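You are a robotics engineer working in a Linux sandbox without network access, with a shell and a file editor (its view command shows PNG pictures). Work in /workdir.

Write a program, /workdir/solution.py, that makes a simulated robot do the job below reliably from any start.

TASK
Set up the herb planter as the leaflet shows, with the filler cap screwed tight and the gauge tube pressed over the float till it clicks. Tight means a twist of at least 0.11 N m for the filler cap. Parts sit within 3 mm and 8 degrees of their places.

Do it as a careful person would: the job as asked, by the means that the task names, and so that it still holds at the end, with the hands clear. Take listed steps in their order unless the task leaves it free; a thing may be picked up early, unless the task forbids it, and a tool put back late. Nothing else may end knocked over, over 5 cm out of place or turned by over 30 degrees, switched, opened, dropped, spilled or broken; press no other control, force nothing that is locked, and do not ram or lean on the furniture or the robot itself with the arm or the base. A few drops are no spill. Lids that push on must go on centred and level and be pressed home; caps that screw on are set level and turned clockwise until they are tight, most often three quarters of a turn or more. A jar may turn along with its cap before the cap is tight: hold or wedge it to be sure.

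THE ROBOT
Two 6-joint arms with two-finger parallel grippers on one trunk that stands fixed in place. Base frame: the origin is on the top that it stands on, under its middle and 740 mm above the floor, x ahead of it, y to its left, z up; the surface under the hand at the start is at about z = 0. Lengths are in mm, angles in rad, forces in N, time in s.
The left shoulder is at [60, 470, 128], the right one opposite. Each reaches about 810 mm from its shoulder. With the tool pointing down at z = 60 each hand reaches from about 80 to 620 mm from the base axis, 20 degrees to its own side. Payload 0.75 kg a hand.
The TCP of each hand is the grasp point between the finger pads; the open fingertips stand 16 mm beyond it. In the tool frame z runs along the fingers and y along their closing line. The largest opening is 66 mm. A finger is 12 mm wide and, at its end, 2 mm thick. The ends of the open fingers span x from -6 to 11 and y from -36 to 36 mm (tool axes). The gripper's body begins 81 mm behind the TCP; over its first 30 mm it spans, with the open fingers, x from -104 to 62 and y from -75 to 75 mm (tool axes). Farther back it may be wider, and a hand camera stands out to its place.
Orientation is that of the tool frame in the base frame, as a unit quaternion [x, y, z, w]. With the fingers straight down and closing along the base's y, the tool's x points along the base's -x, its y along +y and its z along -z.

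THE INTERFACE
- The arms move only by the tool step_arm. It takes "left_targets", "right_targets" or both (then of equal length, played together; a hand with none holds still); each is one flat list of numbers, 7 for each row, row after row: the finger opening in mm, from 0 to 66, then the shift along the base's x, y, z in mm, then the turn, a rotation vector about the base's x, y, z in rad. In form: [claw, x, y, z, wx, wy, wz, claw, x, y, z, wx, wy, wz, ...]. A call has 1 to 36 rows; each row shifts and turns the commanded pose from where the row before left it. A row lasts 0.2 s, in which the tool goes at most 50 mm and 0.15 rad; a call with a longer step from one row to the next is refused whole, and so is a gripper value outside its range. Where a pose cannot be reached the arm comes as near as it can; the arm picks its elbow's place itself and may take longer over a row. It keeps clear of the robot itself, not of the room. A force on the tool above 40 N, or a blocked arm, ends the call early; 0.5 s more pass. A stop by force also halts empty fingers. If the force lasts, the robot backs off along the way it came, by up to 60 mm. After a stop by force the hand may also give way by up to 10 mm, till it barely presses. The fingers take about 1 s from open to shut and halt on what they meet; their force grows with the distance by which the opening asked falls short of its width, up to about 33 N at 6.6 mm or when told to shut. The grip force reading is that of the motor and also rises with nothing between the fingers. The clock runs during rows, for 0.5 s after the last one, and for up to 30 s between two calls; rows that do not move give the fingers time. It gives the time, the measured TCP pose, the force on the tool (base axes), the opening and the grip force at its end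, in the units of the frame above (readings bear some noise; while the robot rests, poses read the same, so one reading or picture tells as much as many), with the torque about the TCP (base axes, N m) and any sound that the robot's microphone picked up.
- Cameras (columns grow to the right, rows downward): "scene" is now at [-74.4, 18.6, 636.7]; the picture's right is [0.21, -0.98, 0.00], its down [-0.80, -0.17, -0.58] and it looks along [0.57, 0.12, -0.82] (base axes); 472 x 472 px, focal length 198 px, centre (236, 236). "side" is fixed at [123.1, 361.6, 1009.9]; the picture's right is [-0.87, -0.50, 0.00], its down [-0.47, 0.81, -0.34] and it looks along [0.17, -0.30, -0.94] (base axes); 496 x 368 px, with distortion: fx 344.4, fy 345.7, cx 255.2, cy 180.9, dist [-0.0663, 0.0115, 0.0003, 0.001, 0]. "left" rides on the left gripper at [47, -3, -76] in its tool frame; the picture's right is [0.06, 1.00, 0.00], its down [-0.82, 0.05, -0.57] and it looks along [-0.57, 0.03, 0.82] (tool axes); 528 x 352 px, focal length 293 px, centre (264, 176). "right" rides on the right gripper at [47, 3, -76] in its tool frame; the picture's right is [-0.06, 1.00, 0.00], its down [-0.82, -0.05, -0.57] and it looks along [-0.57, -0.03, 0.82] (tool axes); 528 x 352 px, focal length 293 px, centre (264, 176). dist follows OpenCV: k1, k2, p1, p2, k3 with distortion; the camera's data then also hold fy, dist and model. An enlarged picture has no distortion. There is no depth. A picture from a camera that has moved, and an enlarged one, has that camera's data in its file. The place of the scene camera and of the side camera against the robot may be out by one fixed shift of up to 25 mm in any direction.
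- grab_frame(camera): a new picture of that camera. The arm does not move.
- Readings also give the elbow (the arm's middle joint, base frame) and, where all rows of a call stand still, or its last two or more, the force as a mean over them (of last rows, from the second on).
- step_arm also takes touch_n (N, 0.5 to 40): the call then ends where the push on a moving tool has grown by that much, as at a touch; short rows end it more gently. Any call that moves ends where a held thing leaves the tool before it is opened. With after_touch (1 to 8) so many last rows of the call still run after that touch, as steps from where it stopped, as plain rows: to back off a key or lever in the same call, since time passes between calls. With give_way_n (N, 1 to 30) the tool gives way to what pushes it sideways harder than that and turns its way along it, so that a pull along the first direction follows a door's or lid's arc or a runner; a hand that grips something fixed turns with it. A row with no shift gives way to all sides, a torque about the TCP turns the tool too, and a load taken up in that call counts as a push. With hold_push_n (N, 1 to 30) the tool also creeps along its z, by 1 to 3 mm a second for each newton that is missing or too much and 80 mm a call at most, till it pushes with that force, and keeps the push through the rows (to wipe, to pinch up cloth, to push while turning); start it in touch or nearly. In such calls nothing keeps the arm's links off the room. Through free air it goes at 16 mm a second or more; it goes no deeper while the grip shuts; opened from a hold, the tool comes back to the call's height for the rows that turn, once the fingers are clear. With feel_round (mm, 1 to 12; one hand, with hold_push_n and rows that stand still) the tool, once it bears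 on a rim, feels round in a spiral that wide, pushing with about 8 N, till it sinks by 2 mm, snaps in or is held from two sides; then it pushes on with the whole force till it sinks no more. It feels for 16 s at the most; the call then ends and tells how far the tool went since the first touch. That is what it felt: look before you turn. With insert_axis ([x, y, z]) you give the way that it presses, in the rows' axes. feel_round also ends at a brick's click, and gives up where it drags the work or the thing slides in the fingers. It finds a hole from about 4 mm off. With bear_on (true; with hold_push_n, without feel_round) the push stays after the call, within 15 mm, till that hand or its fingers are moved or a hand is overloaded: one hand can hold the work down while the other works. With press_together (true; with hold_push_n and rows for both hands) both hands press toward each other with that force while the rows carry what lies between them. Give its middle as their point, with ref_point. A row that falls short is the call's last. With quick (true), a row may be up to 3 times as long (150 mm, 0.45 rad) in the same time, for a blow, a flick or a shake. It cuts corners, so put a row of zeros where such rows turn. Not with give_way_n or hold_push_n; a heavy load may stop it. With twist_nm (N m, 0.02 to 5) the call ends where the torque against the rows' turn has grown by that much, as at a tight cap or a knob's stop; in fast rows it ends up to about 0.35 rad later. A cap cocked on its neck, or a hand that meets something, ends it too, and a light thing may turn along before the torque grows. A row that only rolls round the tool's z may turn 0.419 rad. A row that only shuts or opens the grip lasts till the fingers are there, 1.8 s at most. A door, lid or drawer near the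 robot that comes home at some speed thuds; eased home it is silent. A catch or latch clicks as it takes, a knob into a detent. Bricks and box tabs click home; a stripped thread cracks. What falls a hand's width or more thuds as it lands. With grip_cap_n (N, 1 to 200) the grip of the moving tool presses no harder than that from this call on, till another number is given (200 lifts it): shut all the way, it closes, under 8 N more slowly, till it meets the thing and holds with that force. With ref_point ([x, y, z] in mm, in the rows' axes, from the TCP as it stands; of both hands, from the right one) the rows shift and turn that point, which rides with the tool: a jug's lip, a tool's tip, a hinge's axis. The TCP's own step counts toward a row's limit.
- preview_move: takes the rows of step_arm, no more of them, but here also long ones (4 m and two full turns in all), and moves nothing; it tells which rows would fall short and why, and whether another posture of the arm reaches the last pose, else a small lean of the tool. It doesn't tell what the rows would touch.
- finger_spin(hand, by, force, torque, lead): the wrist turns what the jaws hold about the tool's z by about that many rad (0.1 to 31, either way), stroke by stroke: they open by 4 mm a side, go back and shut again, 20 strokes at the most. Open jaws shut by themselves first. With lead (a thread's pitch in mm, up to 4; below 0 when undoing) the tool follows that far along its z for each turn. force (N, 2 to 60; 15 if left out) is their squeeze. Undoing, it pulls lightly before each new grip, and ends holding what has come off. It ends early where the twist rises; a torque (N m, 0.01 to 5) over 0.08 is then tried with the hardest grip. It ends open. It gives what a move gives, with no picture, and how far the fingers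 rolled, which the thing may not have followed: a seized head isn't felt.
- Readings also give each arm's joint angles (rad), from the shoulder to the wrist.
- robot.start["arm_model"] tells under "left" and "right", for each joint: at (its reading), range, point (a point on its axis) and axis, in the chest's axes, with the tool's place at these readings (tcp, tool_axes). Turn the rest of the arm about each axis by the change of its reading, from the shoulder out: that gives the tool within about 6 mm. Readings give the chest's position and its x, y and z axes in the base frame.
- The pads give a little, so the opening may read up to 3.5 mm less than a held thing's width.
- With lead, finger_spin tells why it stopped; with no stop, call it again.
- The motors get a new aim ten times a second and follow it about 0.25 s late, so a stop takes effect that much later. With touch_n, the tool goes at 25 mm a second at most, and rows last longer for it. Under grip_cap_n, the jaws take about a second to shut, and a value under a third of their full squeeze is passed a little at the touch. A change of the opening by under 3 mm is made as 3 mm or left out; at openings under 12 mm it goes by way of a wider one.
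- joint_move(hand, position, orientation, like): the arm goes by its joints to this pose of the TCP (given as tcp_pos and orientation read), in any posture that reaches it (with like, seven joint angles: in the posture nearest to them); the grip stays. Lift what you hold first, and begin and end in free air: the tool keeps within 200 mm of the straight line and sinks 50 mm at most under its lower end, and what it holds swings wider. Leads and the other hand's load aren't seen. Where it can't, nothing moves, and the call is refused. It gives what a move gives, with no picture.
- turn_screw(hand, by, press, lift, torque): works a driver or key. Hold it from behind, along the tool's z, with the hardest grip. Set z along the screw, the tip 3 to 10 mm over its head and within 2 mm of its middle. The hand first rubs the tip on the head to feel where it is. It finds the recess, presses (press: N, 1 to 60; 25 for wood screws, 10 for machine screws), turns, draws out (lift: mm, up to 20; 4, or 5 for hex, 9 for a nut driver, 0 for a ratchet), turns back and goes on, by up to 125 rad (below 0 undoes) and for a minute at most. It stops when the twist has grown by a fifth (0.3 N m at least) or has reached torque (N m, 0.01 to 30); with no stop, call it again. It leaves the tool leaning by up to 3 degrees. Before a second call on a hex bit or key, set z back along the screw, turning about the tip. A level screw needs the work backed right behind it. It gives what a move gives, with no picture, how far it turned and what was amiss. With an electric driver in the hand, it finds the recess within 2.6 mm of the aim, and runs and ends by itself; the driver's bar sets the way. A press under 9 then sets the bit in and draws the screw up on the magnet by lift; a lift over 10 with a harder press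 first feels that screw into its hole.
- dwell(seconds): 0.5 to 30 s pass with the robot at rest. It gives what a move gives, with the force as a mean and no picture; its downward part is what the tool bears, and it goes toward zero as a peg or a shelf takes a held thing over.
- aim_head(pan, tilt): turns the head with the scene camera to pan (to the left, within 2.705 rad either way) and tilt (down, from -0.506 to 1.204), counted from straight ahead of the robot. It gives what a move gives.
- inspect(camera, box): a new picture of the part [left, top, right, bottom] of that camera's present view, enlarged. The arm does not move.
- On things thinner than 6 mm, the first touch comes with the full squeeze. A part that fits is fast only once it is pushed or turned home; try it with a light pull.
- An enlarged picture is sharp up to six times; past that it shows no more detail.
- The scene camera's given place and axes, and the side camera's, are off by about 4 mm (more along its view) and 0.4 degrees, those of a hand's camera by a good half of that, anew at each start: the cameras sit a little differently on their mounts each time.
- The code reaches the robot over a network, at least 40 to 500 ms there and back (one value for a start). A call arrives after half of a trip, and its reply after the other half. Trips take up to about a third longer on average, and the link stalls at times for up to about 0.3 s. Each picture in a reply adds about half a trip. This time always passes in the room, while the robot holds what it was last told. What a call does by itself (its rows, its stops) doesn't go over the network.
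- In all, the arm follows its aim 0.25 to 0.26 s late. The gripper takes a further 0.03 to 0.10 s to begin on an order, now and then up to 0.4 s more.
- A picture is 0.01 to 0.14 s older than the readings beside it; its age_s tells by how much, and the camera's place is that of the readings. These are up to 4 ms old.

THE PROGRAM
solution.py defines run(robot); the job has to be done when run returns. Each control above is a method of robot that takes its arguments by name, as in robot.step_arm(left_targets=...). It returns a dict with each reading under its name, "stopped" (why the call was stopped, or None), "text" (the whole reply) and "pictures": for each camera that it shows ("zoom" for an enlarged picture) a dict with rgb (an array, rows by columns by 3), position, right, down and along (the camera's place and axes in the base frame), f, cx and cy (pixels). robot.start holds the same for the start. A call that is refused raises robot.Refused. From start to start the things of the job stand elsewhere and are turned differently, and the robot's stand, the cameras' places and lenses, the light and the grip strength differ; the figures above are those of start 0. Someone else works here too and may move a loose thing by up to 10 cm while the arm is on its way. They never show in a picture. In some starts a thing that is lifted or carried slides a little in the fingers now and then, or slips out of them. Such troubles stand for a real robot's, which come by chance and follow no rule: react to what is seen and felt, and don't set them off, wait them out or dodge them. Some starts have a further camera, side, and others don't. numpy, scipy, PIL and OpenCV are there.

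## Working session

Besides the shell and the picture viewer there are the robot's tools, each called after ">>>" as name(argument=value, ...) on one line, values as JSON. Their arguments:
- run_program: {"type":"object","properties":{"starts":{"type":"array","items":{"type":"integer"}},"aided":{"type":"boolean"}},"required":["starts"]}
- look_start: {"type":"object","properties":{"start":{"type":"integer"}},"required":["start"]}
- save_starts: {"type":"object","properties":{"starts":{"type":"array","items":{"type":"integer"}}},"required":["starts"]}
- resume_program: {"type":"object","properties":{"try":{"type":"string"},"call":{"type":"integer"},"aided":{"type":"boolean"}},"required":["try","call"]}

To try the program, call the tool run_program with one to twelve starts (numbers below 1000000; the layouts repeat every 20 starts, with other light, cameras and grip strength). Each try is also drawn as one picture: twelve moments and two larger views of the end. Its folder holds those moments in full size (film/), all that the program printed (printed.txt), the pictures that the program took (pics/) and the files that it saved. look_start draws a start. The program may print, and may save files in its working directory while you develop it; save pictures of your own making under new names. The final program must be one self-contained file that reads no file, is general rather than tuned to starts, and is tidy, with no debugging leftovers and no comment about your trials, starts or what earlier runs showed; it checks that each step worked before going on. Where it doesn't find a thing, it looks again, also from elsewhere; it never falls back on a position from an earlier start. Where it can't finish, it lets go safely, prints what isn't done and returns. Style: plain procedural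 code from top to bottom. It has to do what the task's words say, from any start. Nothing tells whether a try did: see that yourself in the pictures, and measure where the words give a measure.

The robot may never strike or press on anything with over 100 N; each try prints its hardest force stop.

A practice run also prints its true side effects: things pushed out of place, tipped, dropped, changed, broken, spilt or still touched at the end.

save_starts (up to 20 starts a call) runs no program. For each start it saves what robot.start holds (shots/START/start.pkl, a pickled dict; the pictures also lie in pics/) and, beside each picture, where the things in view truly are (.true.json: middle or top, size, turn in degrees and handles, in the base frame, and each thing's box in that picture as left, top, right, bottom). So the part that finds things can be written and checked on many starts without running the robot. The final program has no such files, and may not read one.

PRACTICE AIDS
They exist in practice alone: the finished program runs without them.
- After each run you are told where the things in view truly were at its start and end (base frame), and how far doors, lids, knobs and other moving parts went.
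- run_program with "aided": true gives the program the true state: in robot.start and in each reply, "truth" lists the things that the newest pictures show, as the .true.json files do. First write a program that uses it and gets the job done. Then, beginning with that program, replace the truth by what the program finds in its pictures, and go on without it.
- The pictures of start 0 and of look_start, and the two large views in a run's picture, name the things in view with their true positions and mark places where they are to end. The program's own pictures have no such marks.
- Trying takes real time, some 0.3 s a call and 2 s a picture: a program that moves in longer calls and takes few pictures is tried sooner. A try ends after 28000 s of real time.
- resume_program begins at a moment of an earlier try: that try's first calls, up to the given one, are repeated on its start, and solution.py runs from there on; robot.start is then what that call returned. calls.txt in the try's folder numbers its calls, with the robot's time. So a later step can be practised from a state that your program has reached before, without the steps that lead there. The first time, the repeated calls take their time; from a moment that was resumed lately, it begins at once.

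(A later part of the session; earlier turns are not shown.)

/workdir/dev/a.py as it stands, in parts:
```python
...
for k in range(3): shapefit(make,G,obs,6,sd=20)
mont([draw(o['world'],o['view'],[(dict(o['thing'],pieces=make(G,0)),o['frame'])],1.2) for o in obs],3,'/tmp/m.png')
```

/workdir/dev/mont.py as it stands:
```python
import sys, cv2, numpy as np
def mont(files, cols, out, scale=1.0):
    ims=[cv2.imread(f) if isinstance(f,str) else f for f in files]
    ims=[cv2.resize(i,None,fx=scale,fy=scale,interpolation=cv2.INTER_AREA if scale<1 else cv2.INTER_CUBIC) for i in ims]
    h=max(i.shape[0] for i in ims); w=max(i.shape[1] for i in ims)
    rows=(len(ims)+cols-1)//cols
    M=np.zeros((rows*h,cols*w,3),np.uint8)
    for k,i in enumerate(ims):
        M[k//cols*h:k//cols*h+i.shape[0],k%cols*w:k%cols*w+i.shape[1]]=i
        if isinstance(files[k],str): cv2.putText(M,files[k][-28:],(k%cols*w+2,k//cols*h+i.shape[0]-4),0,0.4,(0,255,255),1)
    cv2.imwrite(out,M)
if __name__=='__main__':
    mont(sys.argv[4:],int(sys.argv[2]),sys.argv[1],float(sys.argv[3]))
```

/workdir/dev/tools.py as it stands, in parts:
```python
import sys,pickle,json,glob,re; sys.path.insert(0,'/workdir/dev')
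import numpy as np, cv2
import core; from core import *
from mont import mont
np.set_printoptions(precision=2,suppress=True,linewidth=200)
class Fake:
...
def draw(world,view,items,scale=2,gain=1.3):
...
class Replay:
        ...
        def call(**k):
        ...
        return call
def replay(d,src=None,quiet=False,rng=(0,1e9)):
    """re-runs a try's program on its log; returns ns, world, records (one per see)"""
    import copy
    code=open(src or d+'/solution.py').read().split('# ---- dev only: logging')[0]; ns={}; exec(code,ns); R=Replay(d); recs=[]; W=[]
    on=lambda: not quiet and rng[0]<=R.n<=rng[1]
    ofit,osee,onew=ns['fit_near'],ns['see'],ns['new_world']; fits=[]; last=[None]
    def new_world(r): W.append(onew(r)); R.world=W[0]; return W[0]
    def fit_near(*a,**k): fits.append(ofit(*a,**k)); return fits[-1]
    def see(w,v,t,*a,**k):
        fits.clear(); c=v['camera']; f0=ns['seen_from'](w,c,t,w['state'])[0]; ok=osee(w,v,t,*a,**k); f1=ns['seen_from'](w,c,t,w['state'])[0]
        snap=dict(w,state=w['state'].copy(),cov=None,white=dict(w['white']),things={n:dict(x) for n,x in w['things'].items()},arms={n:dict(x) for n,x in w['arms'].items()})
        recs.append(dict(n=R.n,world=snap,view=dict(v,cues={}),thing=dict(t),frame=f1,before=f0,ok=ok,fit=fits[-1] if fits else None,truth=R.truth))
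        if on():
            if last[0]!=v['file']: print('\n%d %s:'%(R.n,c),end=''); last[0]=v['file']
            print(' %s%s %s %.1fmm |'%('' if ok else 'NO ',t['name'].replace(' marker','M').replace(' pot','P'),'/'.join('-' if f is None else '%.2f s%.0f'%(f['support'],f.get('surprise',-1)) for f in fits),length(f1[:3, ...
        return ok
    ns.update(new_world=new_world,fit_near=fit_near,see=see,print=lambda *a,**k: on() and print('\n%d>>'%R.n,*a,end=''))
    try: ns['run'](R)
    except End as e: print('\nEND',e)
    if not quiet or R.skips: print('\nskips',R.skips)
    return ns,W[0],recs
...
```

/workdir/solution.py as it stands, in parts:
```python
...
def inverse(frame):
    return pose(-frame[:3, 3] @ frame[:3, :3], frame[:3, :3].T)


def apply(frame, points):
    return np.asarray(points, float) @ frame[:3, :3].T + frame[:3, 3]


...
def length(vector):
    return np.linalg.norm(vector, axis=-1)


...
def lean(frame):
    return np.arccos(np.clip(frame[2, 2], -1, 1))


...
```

```bash
cd /workdir
cat > dev/rp.py <<'E'
"""rp.py rundir from to [calls to draw, e.g. 80:cap 82:planter] ; env SRC=solution.py replays the current code"""
from tools import *
import os
d=sys.argv[1]; d=d if d.startswith('runs') else 'runs/%03d_start%s'%(int(d.split('_')[0]),d.split('_')[1])
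want=[(int(a.split(':')[0]),(a+':').split(':')[1]) for a in sys.argv[4:]]
ns,w,recs=replay(d,os.environ.get('SRC'),rng=(int(sys.argv[2]),int(sys.argv[3])),stop=max([int(sys.argv[3])]+[n for n,_ in want]))
for r in recs: r['world']['robot']=None
pickle.dump(recs,open('/tmp/last.pkl','wb'))
E
cat > dev/show.py <<'E'
"""show.py cols scale call.. : overlays from the last rp.py"""
from tools import *
import os
recs=pickle.load(open('/tmp/last.pkl','rb')); ims=[]
for a in sys.argv[3:]:
    rs=[r for r in recs if r['n']==int(a.rstrip('r'))]; r=rs[-1]
    im=draw(r['world'],r['view'],[] if a[-1]=='r' else [(x['thing'],x['frame']) for x in rs],float(sys.argv[2]),1.3); r['view']['cues'].clear()
    cv2.putText(im,'%s %s'%(a,r['view']['camera']),(3,15),0,.5,(0,255,255),1); ims.append(im)
mont(ims,int(sys.argv[1]),'/tmp/m.png')
E
python3 - <<'E'
s=open('dev/tools.py').read()
s=s.replace("import sys,pickle","import os; os.environ['OMP_NUM_THREADS']=os.environ['OPENBLAS_NUM_THREADS']='1'\nimport sys,pickle").replace("quiet=False,rng=(0,1e9)):","quiet=False,rng=(0,1e9),stop=None):").replace("recs=[]; W=[]","recs=[]; W=[]; R.log=R.log[:stop]")
s=s.replace("        if on():\n","        if on() and (any(fits) or t['on'] or 'zoom' in v['file']):\n").replace("from mont import mont","from mont import mont\nif os.path.exists('/tmp/m.png'): os.remove('/tmp/m.png')")
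s=s.replace("""length(f1[:3,3]-f0[:3,3])),end='')""","""length(f1[:3,3]-f0[:3,3])),end='')
            if 'hold' in t and ('zoom' in v['file'] or t['on']):
                c=[x for x in R.truth if x['name'].endswith(t['kind'])]; m=ns['middle_of'](w,t); P=ns['thing_pose'](w,t); print(' z%.1f l%.1f'%(P[2,3],np.degrees(lean(P))),end='')
                loc=apply(inverse(ns['thing_pose'](w,w['things']['planter'])),P[:3,3])
                if abs(loc[0])<150 and abs(loc[1])<60: print(' at',loc[:2].round(1),end='')
                if c: x=min(c,key=lambda x:length(m-x['centre'])); print(' err',(m-x['centre']).round(1),'tilt',x.get('tilt'),end='')""")
open('dev/tools.py','w').write(s)
E
python3 dev/rp.py 10_12 0 400
```

```text
4 scene: planter 0.99 s9 0.3mm |
10 left: planter 0.83 s2 41.7mm | left 0.82 s2 1.4mm | orangeP 0.68 s6 1.0mm | orangeM 0.94 s5 2.1mm | blueM 0.92 s7 1.5mm | yellowP 0.71 s7 1.1mm | yellowM 0.96 s2 0.8mm |
12 left: planter 0.96 s3 2.2mm | left 0.96 s0 0.0mm |
14 left: planter 0.97 s5 2.4mm | left 0.95 s0 0.1mm |
16 left: planter 0.98 s5 2.1mm | left 0.84 s2 0.0mm |
18 left: left 0.92 s1 0.0mm | orangeP 0.93 s4 1.3mm | orangeM 0.92 s4 0.4mm | blueM 0.95 s5 0.4mm | yellowP 0.87 s3 0.3mm | yellowM 0.95 s1 0.2mm |
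20 left: left 0.95 s0 0.0mm | orangeP 0.83 s3 1.0mm | blueP 0.90 s7 0.6mm | blueM 0.96 s3 0.2mm | yellowP 0.76 s2 0.2mm | yellowM 0.96 s1 0.2mm |
22 left: planter 0.98 s1 0.9mm | left 0.86 s1 0.1mm | orangeP 0.93 s5 0.3mm | orangeM 0.93 s3 0.4mm | blueP 0.87 s2 0.1mm | blueM 0.89 s4 0.2mm | yellowP 0.86 s1 0.0mm | yellowM 0.91 s4 0.1mm |
24 left: planter 0.82 s6 2.1mm | left 0.86 s0 0.0mm | orangeP 0.75 s4 0.2mm | NO orangeM 0.79 s-1 0.0mm | blueP 0.72 s3 0.1mm | yellowP 0.79 s11 0.3mm |
25 right: NO planter 0.25 s-1 0.0mm |
27 right: planter 0.93 s6 18.7mm | right 0.92 s9 5.9mm |
29 right: planter 0.95 s4 1.8mm | right 0.93 s0 0.1mm |
31 right: planter 0.97 s4 1.1mm | right 0.90 s1 0.1mm |
33 right: planter 0.92 s4 2.1mm | right 0.92 s1 0.0mm | cap 0.74 s6 1.7mm | float 0.65 s7 1.0mm | tube 0.44 s8 1.4mm | cloche 1 0.78 s13 0.9mm | cloche 2 0.50 s5 0.3mm | cloche 3 0.59 s4 0.3mm |
35 right: NO planter 0.78 s-1 0.0mm | right 0.97 s2 0.0mm | float 0.85 s6 0.9mm | tube 0.28 s6 0.9mm | cloche 1 0.81 s6 0.5mm | cloche 2 0.69 s2 0.2mm | cloche 3 0.66 s1 0.0mm |
37 right: right 0.97 s0 0.0mm | cap 0.66 s2 0.8mm | float 0.77 s19 0.7mm | NO tube 0.21 s-1 0.0mm | NO cloche 1 0.29 s-1 0.0mm | cloche 2 0.46 s9 0.6mm |
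39 right: planter 0.81 s14 2.8mm | right 0.93 s1 0.0mm | cloche 1 0.87 s2 0.5mm | cloche 2 0.82 s3 0.4mm | cloche 3 0.86 s3 0.2mm |
39>> cap right planter tilt 0.00
42 right: cap 0.65 s1 0.4mm | z5.6 l0.2 err [-1.2 -0.3  0.7] tilt 0
49 right: cap 0.73 s1 0.2mm | z5.6 l0.2 err [-1.1 -0.3  0.7] tilt 0
53 right: cap 0.83 s3 1.3mm | z36.7 l0.2 err [-1.1  0.2 -0.1] tilt 0
57 scene: planter 0.97 s5 0.1mm | NO cap - 0.0mm | z78.3 l0.1 at [109.2 -25.4] err [ 2.3 -0.2  0.4] tilt 0
58 left: planter 0.90 s7 0.6mm | NO cap 0.25 s-1 0.0mm | z78.3 l0.1 at [109.2 -25.4] err [ 2.1 -0.2  0.5] tilt 0
59 right: planter 0.95 s3 1.1mm | cap 0.74 s0 0.1mm | z77.4 l0.2 at [109.3 -25.6] err [ 2.  -0.3 -0.4] tilt 0
65 right: planter 0.94 s3 0.4mm | cap 0.70 s1 0.0mm | z69.1 l0.1 at [109.7 -26.1] err [ 1.5 -0.8 -0.8] tilt 0
72 left: planter 0.89 s1 0.1mm | cap 0.81 s3 1.0mm | z62.5 l0.1 at [109.7 -26.2] err [ 1.4 -0.9 -0.4] tilt 0
73 right: planter 0.92 s3 0.1mm | cap 0.71 s1 0.0mm | z62.4 l0.1 at [109.8 -26.1] err [ 1.4 -1.  -0.4] tilt 0
73>>   foot z 62.4 width 30.6
74>> time_s: 155.8
left_tcp_pos: [335.0, 457.4, 250.4]
left_orientation: [0.713, 0.657, -0.175, 0.173]
left_wrist_force: [-1.3, 1.0, 1.0]
left_mean force: [0.13, -0.08, 1.09]
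left_moment: [0.05, 0.03, -0.06]
left_width: 65.9
left_grip_force: 0.0
left_joint angles: [-0.288, -0.223, 0.0, 1.82, 0.473, 1.705
78 right: cap 0.82 s12 3.9mm | z60.5 l1.6 at [110.3 -28.3] err [ 0.5 -1.9  3.7] tilt 0
79 left: cap 0.61 s23 2.7mm | z59.1 l4.5 at [111.1 -27.1] err [ 1.7 -1.9  2.2] tilt 0
79>>   rests [111.1 -27.1  59.1] lean 4.5
79>> yellow pot left None tilt 0.00
83 left: yellowP 0.97 s4 0.7mm | z5.7 l0.5 err [ 4.1 -1.3  0.7] tilt 0
88 left: yellowP 0.94 s4 0.5mm | z5.7 l0.4 err [ 4.1 -1.3  0.7] tilt 0
91 left: yellowP 0.94 s3 0.8mm | z33.5 l0.2 err [ 5.  -1.7  0.5] tilt 0
95 scene: NO yellowP - 0.0mm | z13.3 l0.1 err [ 1.9 -0.8  1.3] tilt 0
96 right: NO yellowP - 0.0mm | z13.3 l0.1 err [ 1.9 -0.8  1.3] tilt 0
97 left: yellowP 0.91 s1 0.2mm | z13.2 l0.1 err [ 1.9 -1.8  3.2] tilt 0
103 left: yellowP 0.91 s1 0.1mm | z3.2 l0.2 err [ 2.1 -1.1  1.2] tilt 0
106 right: NO yellowP - 0.0mm | z1.6 l0.2 err [ 1.7 -1.4  1.6] tilt 0
107 left: yellowP 0.91 s0 0.1mm | z1.5 l0.2 err [ 1.7 -1.4  1.5] tilt 0
107>>   foot z 1.5 width 47.7
111 left: yellowP 0.97 s0 0.3mm | z1.4 l0.4 err [ 1.8 -1.4  1.4] tilt 0
112 scene: NO yellowP - 0.0mm | z1.4 l0.4 err [ 1.8 -1.4  1.4] tilt 0
112>>   rests [179.7  -0.5   1.4] lean 0.4
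112>> yellow pot left planter tilt 0.15
116 left: yellowP 0.97 s2 0.3mm | z1.3 l0.2 err [ 1.9 -1.4  1.3] tilt 0
121 left: yellowP 0.74 s0 0.2mm | z1.2 l0.3 err [ 1.9 -1.4  1.2] tilt 0
124 left: yellowP 0.74 s0 0.2mm | z29.4 l0.2 err [ 2.1 -1.6  1.4] tilt 0
128 scene: planter 0.97 s79/0.97 s1 0.9mm | yellowP 0.87 s2 1.3mm | z67.7 l0.0 at [ 35.9 -16.6] err [ 2.2 -1.1 -0.3] tilt 0
129 right: planter 0.86 s2 0.8mm | yellowP 0.72 s5 0.7mm | z68.0 l0.1 at [ 35.7 -17.2] err [ 1.6 -1.1 -0. ] tilt 0
130 left: planter 0.93 s7 0.7mm | yellowP 0.85 s2 0.1mm | z67.9 l0.0 at [ 35.8 -17. ] err [ 1.8 -1.2 -0.1] tilt 0
136 left: planter 0.96 s1 0.2mm | yellowP 0.87 s1 0.0mm | z59.9 l0.2 at [ 34.7 -16.3] err [ 2.4 -1.9 -0.1] tilt 0
140 right: planter 0.90 s5 0.2mm | yellowP 0.71 s2 0.4mm | z22.8 l0.2 at [ 35.8 -16.6] err [ 1.1 -2.  -0.2] tilt 0
141 left: planter 0.93 s5 0.5mm | yellowP 0.81 s1 0.0mm | z22.8 l0.2 at [ 35.5 -16.3] err [ 1.4 -1.7 -0.2] tilt 0
141>>   foot z 22.8 width 47.7
145 left: yellowP 0.95 s1 1.2mm | z21.9 l0.2 at [ 35.2 -15.8] err [ 1.8 -1.6 -0.1] tilt 0
146 right: yellowP 0.80 s4 0.3mm | z22.1 l0.2 at [ 35.3 -16. ] err [ 1.6 -1.6  0.1] tilt 0
146>>   rests [ 35.3 -16.   22.1] lean 0.2
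146>> yellow marker left planter tilt 0.30
148 left: yellowM 0.94 s3 1.0mm | z4.9 l0.0 err [ 4.9 -1.3 -0.1] tilt 0
156 left: yellowM 0.69 s1 0.2mm | z5.0 l0.0 err [ 4.9 -1.4 -0. ] tilt 0
164 left: yellowM 0.82 s0 0.3mm | z34.8 l0.4 err [ 4.7 -0.9  0.8] tilt 1
168 scene: planter 0.99 s1 0.0mm | yellowM 0.95 s12 0.5mm | z76.7 l0.3 at [35.7 35.2] err [ 2.2 -2.2  0.7] tilt 0
169 right: planter 0.90 s3 0.1mm | yellowM 0.89 s10 0.1mm | z76.7 l0.3 at [35.7 35.3] err [ 2.3 -2.2  0.7] tilt 0
170 left: planter 0.92 s15 0.5mm | yellowM 0.78 s4 0.1mm | z76.8 l0.3 at [35.8 35.1] err [ 2.1 -2.3  0.8] tilt 0
176 left: planter 0.91 s0 0.2mm | yellowM 0.79 s8 0.1mm | z74.7 l0.3 at [35.9 36.9] err [ 1.6 -1.7 -0.3] tilt 0
183 right: planter 0.88 s3 0.1mm | yellowM 0.68 s28 1.2mm | z68.8 l1.7 at [40.5 37.1] err [ 1.3 -4.4 -0.2] tilt 2
184 left: planter 0.89 s41/0.89 s2 1.1mm | yellowM 0.73 s16 0.1mm | z68.8 l1.7 at [40.9 38.1] err [ 1.1 -4.3 -0.3] tilt 2
184>>   foot z 68.8 width 5.1
188 left: yellowM 0.78 s21 5.1mm | z66.7 l6.0 at [36.9 38.1] err [ 1.   0.7 10.5] tilt 0
189 right: yellowM 0.55 s24 5.1mm | z61.6 l3.4 at [36.7 37.9] err [ 1.8 -1.   5.6] tilt 0
189>>   rests [36.7 37.9 61.7] lean 3.4
189>> cloche 3 right None tilt 0.15
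193 right: cloche 3 0.54 s1 0.4mm | z5.5 l0.1 err [-0.8 -1.   0.5] tilt 0
200 right: cloche 3 0.56 s2 0.3mm | z5.5 l0.0 err [-0.8 -1.   0.5] tilt 0
207 right: cloche 3 0.69 s5 1.7mm | z35.7 l0.4 err [-0.9 -0.4 -0.3] tilt 0
211 scene: cloche 3 0.81 s2 0.9mm | z12.6 l0.2 err [ 1.9 -0.  -0.4] tilt 0
212 left: cloche 3 0.87 s9 2.7mm | z12.8 l0.4 err [ 1.9 -0.  -0.3] tilt 0
213 right: cloche 3 0.73 s1 0.1mm | z12.8 l0.4 err [ 1.9 -0.1 -0.2] tilt 0
219 right: cloche 3 0.68 s1 0.1mm | z4.7 l0.3 err [ 1.4  0.2 -0.3] tilt 0
226 left: cloche 3 0.85 s5 0.4mm | z-0.3 l0.2 err [ 1.6  0.  -0.3] tilt 0
227 right: cloche 3 0.69 s4 0.1mm | z-0.2 l0.2 err [ 1.6  0.  -0.2] tilt 0
227>>   foot z -0.2 width 14.6
231 right: cloche 3 0.63 s0 0.6mm | z-0.3 l0.1 err [ 1.3 -0.5 -0.3] tilt 0
232 scene: cloche 3 0.69 s0 0.5mm | z-0.6 l0.1 err [ 1.4 -0.3 -0.6] tilt 0
232>>   rests [180.4  -1.2  -0.6] lean 0.1
232>> cloche 3 right planter tilt 0.30
236 right: cloche 3 0.78 s2 0.5mm | z-0.7 l0.1 err [ 1.4 -0.2 -0.7] tilt 0
241 right: cloche 3 0.73 s0 0.2mm | z-0.7 l0.1 err [ 1.5 -0.2 -0.7] tilt 0
244 right: cloche 3 0.85 s2 1.0mm | z26.6 l0.2 err [ 1.5 -0.2 -0.4] tilt 0
248 scene: planter 0.98 s5 0.8mm | cloche 3 0.87 s1 0.5mm | z92.3 l0.5 at [ 34.2 -17.2] err [ 2.3 -1.6 -0.7] tilt 1
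249 left: planter 0.91 s5 0.8mm | cloche 3 0.69 s13 0.7mm | z93.2 l0.9 at [ 34.3 -17.8] err [ 1.9 -1.6  0.2] tilt 1
250 right: planter 0.94 s9 0.7mm | cloche 3 0.66 s6 0.1mm | z93.4 l0.6 at [ 33.9 -17.8] err [ 1.7 -1.4  0.4] tilt 1
256 right: planter 0.90 s3 0.3mm | cloche 3 0.73 s3 0.1mm | z86.3 l0.2 at [ 35. -16.] err [ 1.4 -1.5  0.3] tilt 0
263 left: planter 0.93 s2 0.2mm | NO cloche 3 0.33 s-1 0.0mm | z57.7 l0.1 at [ 33.9 -19.5] err [ 0.7 -0.9 -0.3] tilt 3
264 right: planter 0.93 s2 0.5mm | cloche 3 0.60 s2 0.0mm | z57.5 l0.1 at [ 33.7 -19.9] err [ 0.3 -0.9 -0.5] tilt 3
264>>   foot z 57.5 width 14.7
268 right: cloche 3 0.69 s21 5.2mm | z58.4 l4.8 at [ 33.2 -15.2] err [ 2.  -0.5  2.3] tilt 0
269 left: NO cloche 3 0.37 s-1 0.0mm | z58.4 l4.8 at [ 33.2 -15.2] err [ 2.  -0.5  2.3] tilt 0
269>>   rests [ 33.2 -15.2  58.5] lean 4.8
269>> float right planter tilt 0.30
272 right: float 0.95 s1 0.2mm | z4.9 l0.5 err [-1.6 -1.9 -0.6] tilt 0
275 right: float 0.95 s2 0.2mm | z4.9 l0.5 err [-1.6 -1.9 -0.6] tilt 0
278 right: float 0.67 s4 1.3mm | z35.0 l0.6 err [-1.1 -3.7 -2.5] tilt 1
282 scene: planter 0.97 s3 0.1mm | float 0.93 s12 2.3mm | z78.2 l0.5 at [111.   29.6] err [ 3.4 -2.4 -1.3] tilt 1
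283 left: planter 0.91 s1 0.0mm | float 0.72 s29 2.6mm | z80.0 l1.0 at [110.4  27.7] err [ 1.4 -2.3  1.5] tilt 1
284 right: planter 0.91 s16 0.9mm | float 0.70 s5 0.1mm | z79.9 l1.2 at [110.4  27.8] err [ 1.3 -2.4  1.4] tilt 1
290 right: planter 0.69 s7 0.4mm | float 0.74 s2 0.1mm | z66.6 l0.3 at [110.   28.2] err [ 0.2 -1.6  1.1] tilt 0
297 left: planter 0.90 s4 0.1mm | NO float - 0.0mm | z44.4 l0.5 at [108.7  29.8] err [ 1.4 -1.3 -0.1] tilt 1
298 right: planter 0.80 s3 0.2mm | NO float 0.49 s-1 0.0mm | z44.3 l0.5 at [108.7  29.7] err [ 1.3 -1.3 -0.2] tilt 1
298>>   foot z 44.3 width 11.0
302 right: float 0.89 s5 2.2mm | z43.3 l0.9 at [110.   28.5] err [ 0.7 -1.3 -1.2] tilt 0
303 left: NO float 0.73 s-1 0.0mm | z43.3 l0.9 at [110.   28.5] err [ 0.7 -1.3 -1.2] tilt 0
303>>   rests [110.   28.5  43.3] lean 0.9
303>> tube right planter tilt 0.15
307 right: tube 0.67 s6 1.2mm | z6.0 l0.5 err [-0.7 -2.8  0.5] tilt 0
314 right: tube 0.77 s5 0.6mm | z6.1 l0.3 err [-0.7 -2.7  0.6] tilt 0
318 right: tube 0.66 s1 0.3mm | z36.6 l0.3 err [-0.4 -2.2  0.1] tilt 1
322 scene: planter 0.94 s4 0.0mm | tube 0.46 s5 1.1mm | z109.7 l0.8 at [111.7  29.1] err [ 2.6 -1.6  0.2] tilt 1
323 left: planter 0.89 s3 0.1mm | tube 0.79 s19 2.1mm | z111.2 l1.0 at [111.5  27.8] err [ 1.3 -1.5  1.7] tilt 1
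324 right: planter 0.83 s12 0.9mm | tube 0.64 s5 0.2mm | z111.1 l0.9 at [111.4  27.8] err [ 1.4 -1.5  1.6] tilt 1
329 right: planter 0.80 s6 0.5mm | tube 0.63 s3 0.1mm | z106.1 l0.1 at [109.9  29.6] err [ 0.4 -1.1  1.6] tilt 1
337 right: planter 0.67 s10 0.8mm | tube 0.57 s10 0.1mm | z66.4 l0.3 at [109.8  28.8] err [ 0.6 -1.   1.9] tilt 1
339 left: planter 0.90 s5 0.1mm | tube 0.39 s85/0.70 s10 7.4mm | z65.2 l6.8 at [111.2  28.7] err [ 1.3 -1.9  1.4] tilt 5
340 right: planter 0.71 s3 0.5mm | tube 0.69 s6 2.2mm | z63.7 l5.8 at [109.7  29.5] err [ 1.7 -0.9  0. ] tilt 5
340>>   foot z 63.7 width 21.4
342>>   push 6 None [1.3, 2.4, 13.4] [382.9 -45.5  63.8] [-0. -2.  3. -0. -0. -2.] []
343>>   push 12 None [2.0, 0.4, 15.9] [383.3 -45.6  63.8] [-2.  2. -3.  3.  5.  2.] []
344>>   push 18 None [4.0, 3.9, 17.6] [381.3 -49.3  64.2] [ -3. -11.  17.   3.   2.   0.] []
345>>   push 24 None [2.1, 1.0, 25.6] [382.5 -46.5  61.3] [-2.  4. -0.  3.  5. -7.] []
346>>   push 30 None [6.2, 5.4, 26.3] [382.2 -46.8  61.1] [-2.  5. -0.  3.  7. -5.] []
347>>   push 0 None [-0.4, 0.2, -0.7] [384.8 -43.2  64.4] [  5.   2.  -4. -11.  -5.  18.] []
351 right: tube 0.34 s15 4.4mm | z64.8 l8.0 at [110.7  27.9] err [2.8 0.3 7. ] tilt 0
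352 left: NO tube 0.12 s-1 0.0mm | z64.8 l8.0 at [110.7  27.9] err [2.8 0.3 7. ] tilt 0
352>>   rests [110.7  27.9  64.9] lean 8.0
skips 0
```

```bash
cd /workdir && ls dev dev/src runs && wc -l dev/src/*.py
```

```text
dev:
a.py
ba.py
base0.py
build.sh
core.py
err.py
log.py
mont.py
plan.py
poses.pkl
rp.py
shapes.py
show.py
src
t1.py
t2.py
tools.py

dev/src:
01_head.py
02_shapes.py
03_state.py
04_vision.py
05_motion.py
06_find.py
07_plan.py
08_handle.py

runs:
002_start1
004_start5
005_start1
006_start12
006_start8
007_start14
008_start13
008_start18
008_start19
008_start2
008_start3
008_start7
009_start13
009_start19
009_start2
010_start12
010_start14
  107 dev/src/01_head.py
   79 dev/src/02_shapes.py
  197 dev/src/03_state.py
  232 dev/src/04_vision.py
  124 dev/src/05_motion.py
  148 dev/src/06_find.py
  112 dev/src/07_plan.py
   75 dev/src/08_handle.py
 1074 total
```

```bash
cd /workdir && cat dev/src/01_head.py dev/src/02_shapes.py
```

```text
"""Sets up the herb planter as its leaflet shows: cap, pots, markers, cloches, float, gauge tube.

Every thing has a small shape model whose outline is fitted to the pictures. One Kalman filter
holds the poses of the things and the errors of the arms and cameras. Lengths are in mm, angles
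in rad, and poses are 4 x 4 matrices; a thing's origin is the middle of its foot.
"""
import cv2
import numpy as np
from scipy.spatial import ConvexHull

HANDS = ("left", "right")
UP = np.array([0.0, 0.0, 1.0])

# The leaflet, in the planter's axes: x runs toward the two necks, y toward the marker slots.
COLOURS = ("orange", "blue", "yellow")
BAYS = (-105.0, -35.0, 35.0)
HOLE_Y, SLOT_Y = -16.0, 37.0
NECK, COLLAR = (110.0, -26.0), (110.0, 29.0)
DECK, SLOT_TOP, NECK_TOP, COLLAR_TOP = 56.0, 70.0, 66.0, 64.0
TRAY_FLOOR = 5.0

# For each kind: radius and height, and the share of its outline that a picture needs to show.
# For the parts also: width and force of the grip, height of the fingertips on the part,
# and the height of its foot where it enters its place and where it is home.
KINDS = {
    "planter": dict(radius=155.0, height=70.0, need=0.45),
    "leaflet": dict(radius=250.0, height=265.0, need=0.4),
    "cap": dict(radius=16.0, height=16.3, need=0.5, width=32.0, force=15, hold=4.0, entry=66.0, home=58.0),
    "pot": dict(radius=24.5, height=60.0, need=0.5, width=49.0, force=11, hold=36.0, entry=56.0, home=22.0),
    "marker": dict(radius=19.0, height=80.0, need=0.55, width=5.5, force=20, hold=62.0, entry=70.0, home=50.0),
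    "cloche": dict(radius=28.5, height=64.0, need=0.42, width=15.0, force=15, hold=53.0, entry=82.0, home=56.0),
    "float": dict(radius=8.0, height=59.0, need=0.5, width=12.0, force=11, hold=44.0, entry=64.0, home=40.0),
    "tube": dict(radius=11.0, height=65.0, need=0.24, width=22.0, force=15, hold=48.0, entry=102.0, home=58.0),
}
FOOTPRINTS = {"planter": ((0, 0), (145, 56)), "leaflet": ((400, 0), (400, 210))}

# The arms: joints in use, half the dead band that friction gives each, and the gripper.
JOINTS = [0, 1, 3, 4, 5, 6]
DEAD_BAND = np.array([2.0, 10.0, 6.0, 2.5, 3.0, 4.0]) * 1e-3
SAG = np.array([0.0, 12.0, 8.0, 10.0, 10.0, 0.0]) * 1e-3
STIFFNESS = np.array([43.0, 265.0, 227.0, 10.0, 37.0, 10.0]) * 1e3
OPEN, FINGERTIP = 66.0, 16.0
PAD = np.array([0.5, 0.0, 11.0])


class Trouble(Exception):
    """A step did not work out."""


# ---------------------------------------------------------------- geometry

def turn(vector):
    return cv2.Rodrigues(np.array(vector, float))[0]


def pose(place, axes=np.eye(3)):
    frame = np.eye(4)
    frame[:3, :3], frame[:3, 3] = axes, place
    return frame


def upright(place, yaw):
    return pose(place, turn(yaw * UP))


def inverse(frame):
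    return pose(-frame[:3, 3] @ frame[:3, :3], frame[:3, :3].T)


def apply(frame, points):
    return np.asarray(points, float) @ frame[:3, :3].T + frame[:3, 3]


def shifted(frame, shift):
    return pose(frame[:3, 3] + shift, frame[:3, :3])


def nudged(frame, step):
    """The pose shifted by step[:3] and turned about its own origin by step[3:]."""
    return pose(frame[:3, 3] + step[:3], turn(step[3:]) @ frame[:3, :3])


def gap(target, frame):
    """The step that nudges frame onto target."""
    axes = target[:3, :3] @ frame[:3, :3].T
    spin = (axes - axes.T)[[2, 0, 1], [1, 2, 0]] / 2
    if np.trace(axes) < 2.9999:
        spin = cv2.Rodrigues(axes)[0].ravel()
    return np.concatenate([target[:3, 3] - frame[:3, 3], spin])


def length(vector):
    return np.linalg.norm(vector, axis=-1)


def wrap(angle):
    return (angle + np.pi) % (2 * np.pi) - np.pi


def heading(vector):
    return np.arctan2(vector[1], vector[0])


def lean(frame):
    return np.arccos(np.clip(frame[2, 2], -1, 1))


# ---------------------------------------------------------------- shapes

def lathe(*profile, at=(0.0, 0.0)):
    """Corners of a round body from its (radius, height) pairs."""
    angles = np.linspace(0, 2 * np.pi, 40, endpoint=False)
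    return np.vstack([np.c_[at[0] + r * np.cos(angles), at[1] + r * np.sin(angles), np.full(40, z)]
                      for r, z in profile])


def block(half_x, half_y, *heights, at=(0.0, 0.0)):
    """Points round the edges of a box."""
    steps = np.linspace(-1, 1, 15)
    rim = [(x, y) for x in steps for y in steps if max(abs(x), abs(y)) == 1]
    return np.array([(at[0] + x * half_x, at[1] + y * half_y, z) for z in heights for x, y in rim])


def piece(corners, cue=None, role="solid", samples=48):
    """A convex piece. A solid hides what is behind it; a hole, a ring and glass do not."""
    made = dict(corners=corners, cue=cue, role=role, samples=samples)
    if role == "solid":
        made["planes"] = np.unique(ConvexHull(corners).equations.round(4), axis=0)
        made["middle"] = corners.mean(0)
        made["reach"] = length(corners - made["middle"]).max()
    return made


def shape(kind, colour=None):
    if kind == "cap":
        return [piece(lathe((16.15, 0.0), (16.15, 14.9), (14.9, 16.25)), "black", samples=90)]
    if kind == "pot":
        return [piece(lathe((24.65, 33.8), (24.7, 45.2), (23.9, 46.2)), colour, samples=90),
                piece(lathe((17.2, 0.0), (23.0, 33.8)), colour, samples=80),
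                piece(lathe((21.3, 46.2)), colour, "hole"),
                piece(lathe((9, 52), (15, 56), (15, 60)), role="glass")]
    if kind == "marker":
        return [piece(block(18.6, 2.9, 56.8, 79.8), colour, samples=70),
                piece(block(6.78, 2.82, 0.0, 57.8), colour, samples=110)]
    if kind == "cloche":
        return [piece(lathe((7.45, 50.9), (7.87, 63.1), (6.87, 64.1)), "green", samples=70),
                piece(lathe((28.1, 1.7)), "band", "ring", samples=100),
                piece(lathe((28, 15), (28, 34), (24, 45), (15, 51)), role="glass")]
    if kind == "float":
        return [piece(lathe((6.3, 44.2), (6.3, 54.8), (3.4, 59.3)), "red", samples=70),
                piece(lathe((8.0, 0.0), (8.0, 17.0), (2.5, 22)), "cork", samples=60),
                piece(lathe((2.6, 21), (2.6, 44)))]
    if kind == "tube":
        return ([piece(lathe((11.4, z)), "line", "ring") for z in (32.3, 44.7, 57.0)]
                + [piece(lathe((11.3, 62.1)), "band", "ring"),
                   piece(lathe((11.2, 0.0), (11.2, 63.7)), "glass", "glass", samples=60)])
    if kind == "leaflet":
        sheet = [(depth + 0.577 * z, y, z) for depth in (0, 2) for y in np.linspace(-210, 210, 22)
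                 for z in np.linspace(3, 263, 14)]
        return [piece(np.array(sheet), "paper", samples=200)]
    pieces = [piece(block(145.05, 56.05, DECK - 5.7, DECK), "white", samples=220),
              piece(block(143, 54, 0, DECK - 6)),
              piece(lathe((7.7, NECK_TOP - 0.3), at=NECK), "white", "hole", samples=24),
              piece(lathe((11.25, COLLAR_TOP - 0.3), at=COLLAR), "white", "hole", samples=36),
              piece(lathe((11, DECK), (11, NECK_TOP - 0.5), at=NECK)),
              piece(lathe((14.5, DECK), (14.5, COLLAR_TOP - 0.5), at=COLLAR))]
    for x in BAYS:
        pieces += [piece(lathe((22, DECK), (22, DECK - 5.7), at=(x, HOLE_Y)), "white", "hole", samples=40),
                   piece(block(7.2, 3.2, SLOT_TOP, at=(x, SLOT_Y)), "white", "hole", samples=24),
                   piece(block(10.5, 6.5, DECK, SLOT_TOP - 0.2, at=(x, SLOT_Y)))]
    return pieces


def gripper_shape(opening):
    """Fingers, their slides and the gripper's body, in tool axes."""
    finger = np.array([(6.9, 0.36, 17.06), (-2.47, -0.03, 16.15), (6.9, 2.05, 17.06), (-2.47, 2.05, 16.15),
                       (16.88, 4.67, -30), (-19.37, 4.67, -30), (16.88, 20.8, -30), (-19.37, 26.77, -30)])
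    root = block(22, 13, -81, -29, at=(-1, 18))
    slide = block(21, 18, -81, -36, at=(6, 24))
    pieces = [piece(block(83, 75, -200, -82, at=(-21, 0)))]
    for side in (-1, 1):
        for corners, cue in ((finger, "black"), (root, None), (slide, None)):
            pieces.append(piece((corners + [0, opening / 2, 0]) * [1, side, 1], cue, samples=140))
    return pieces
```

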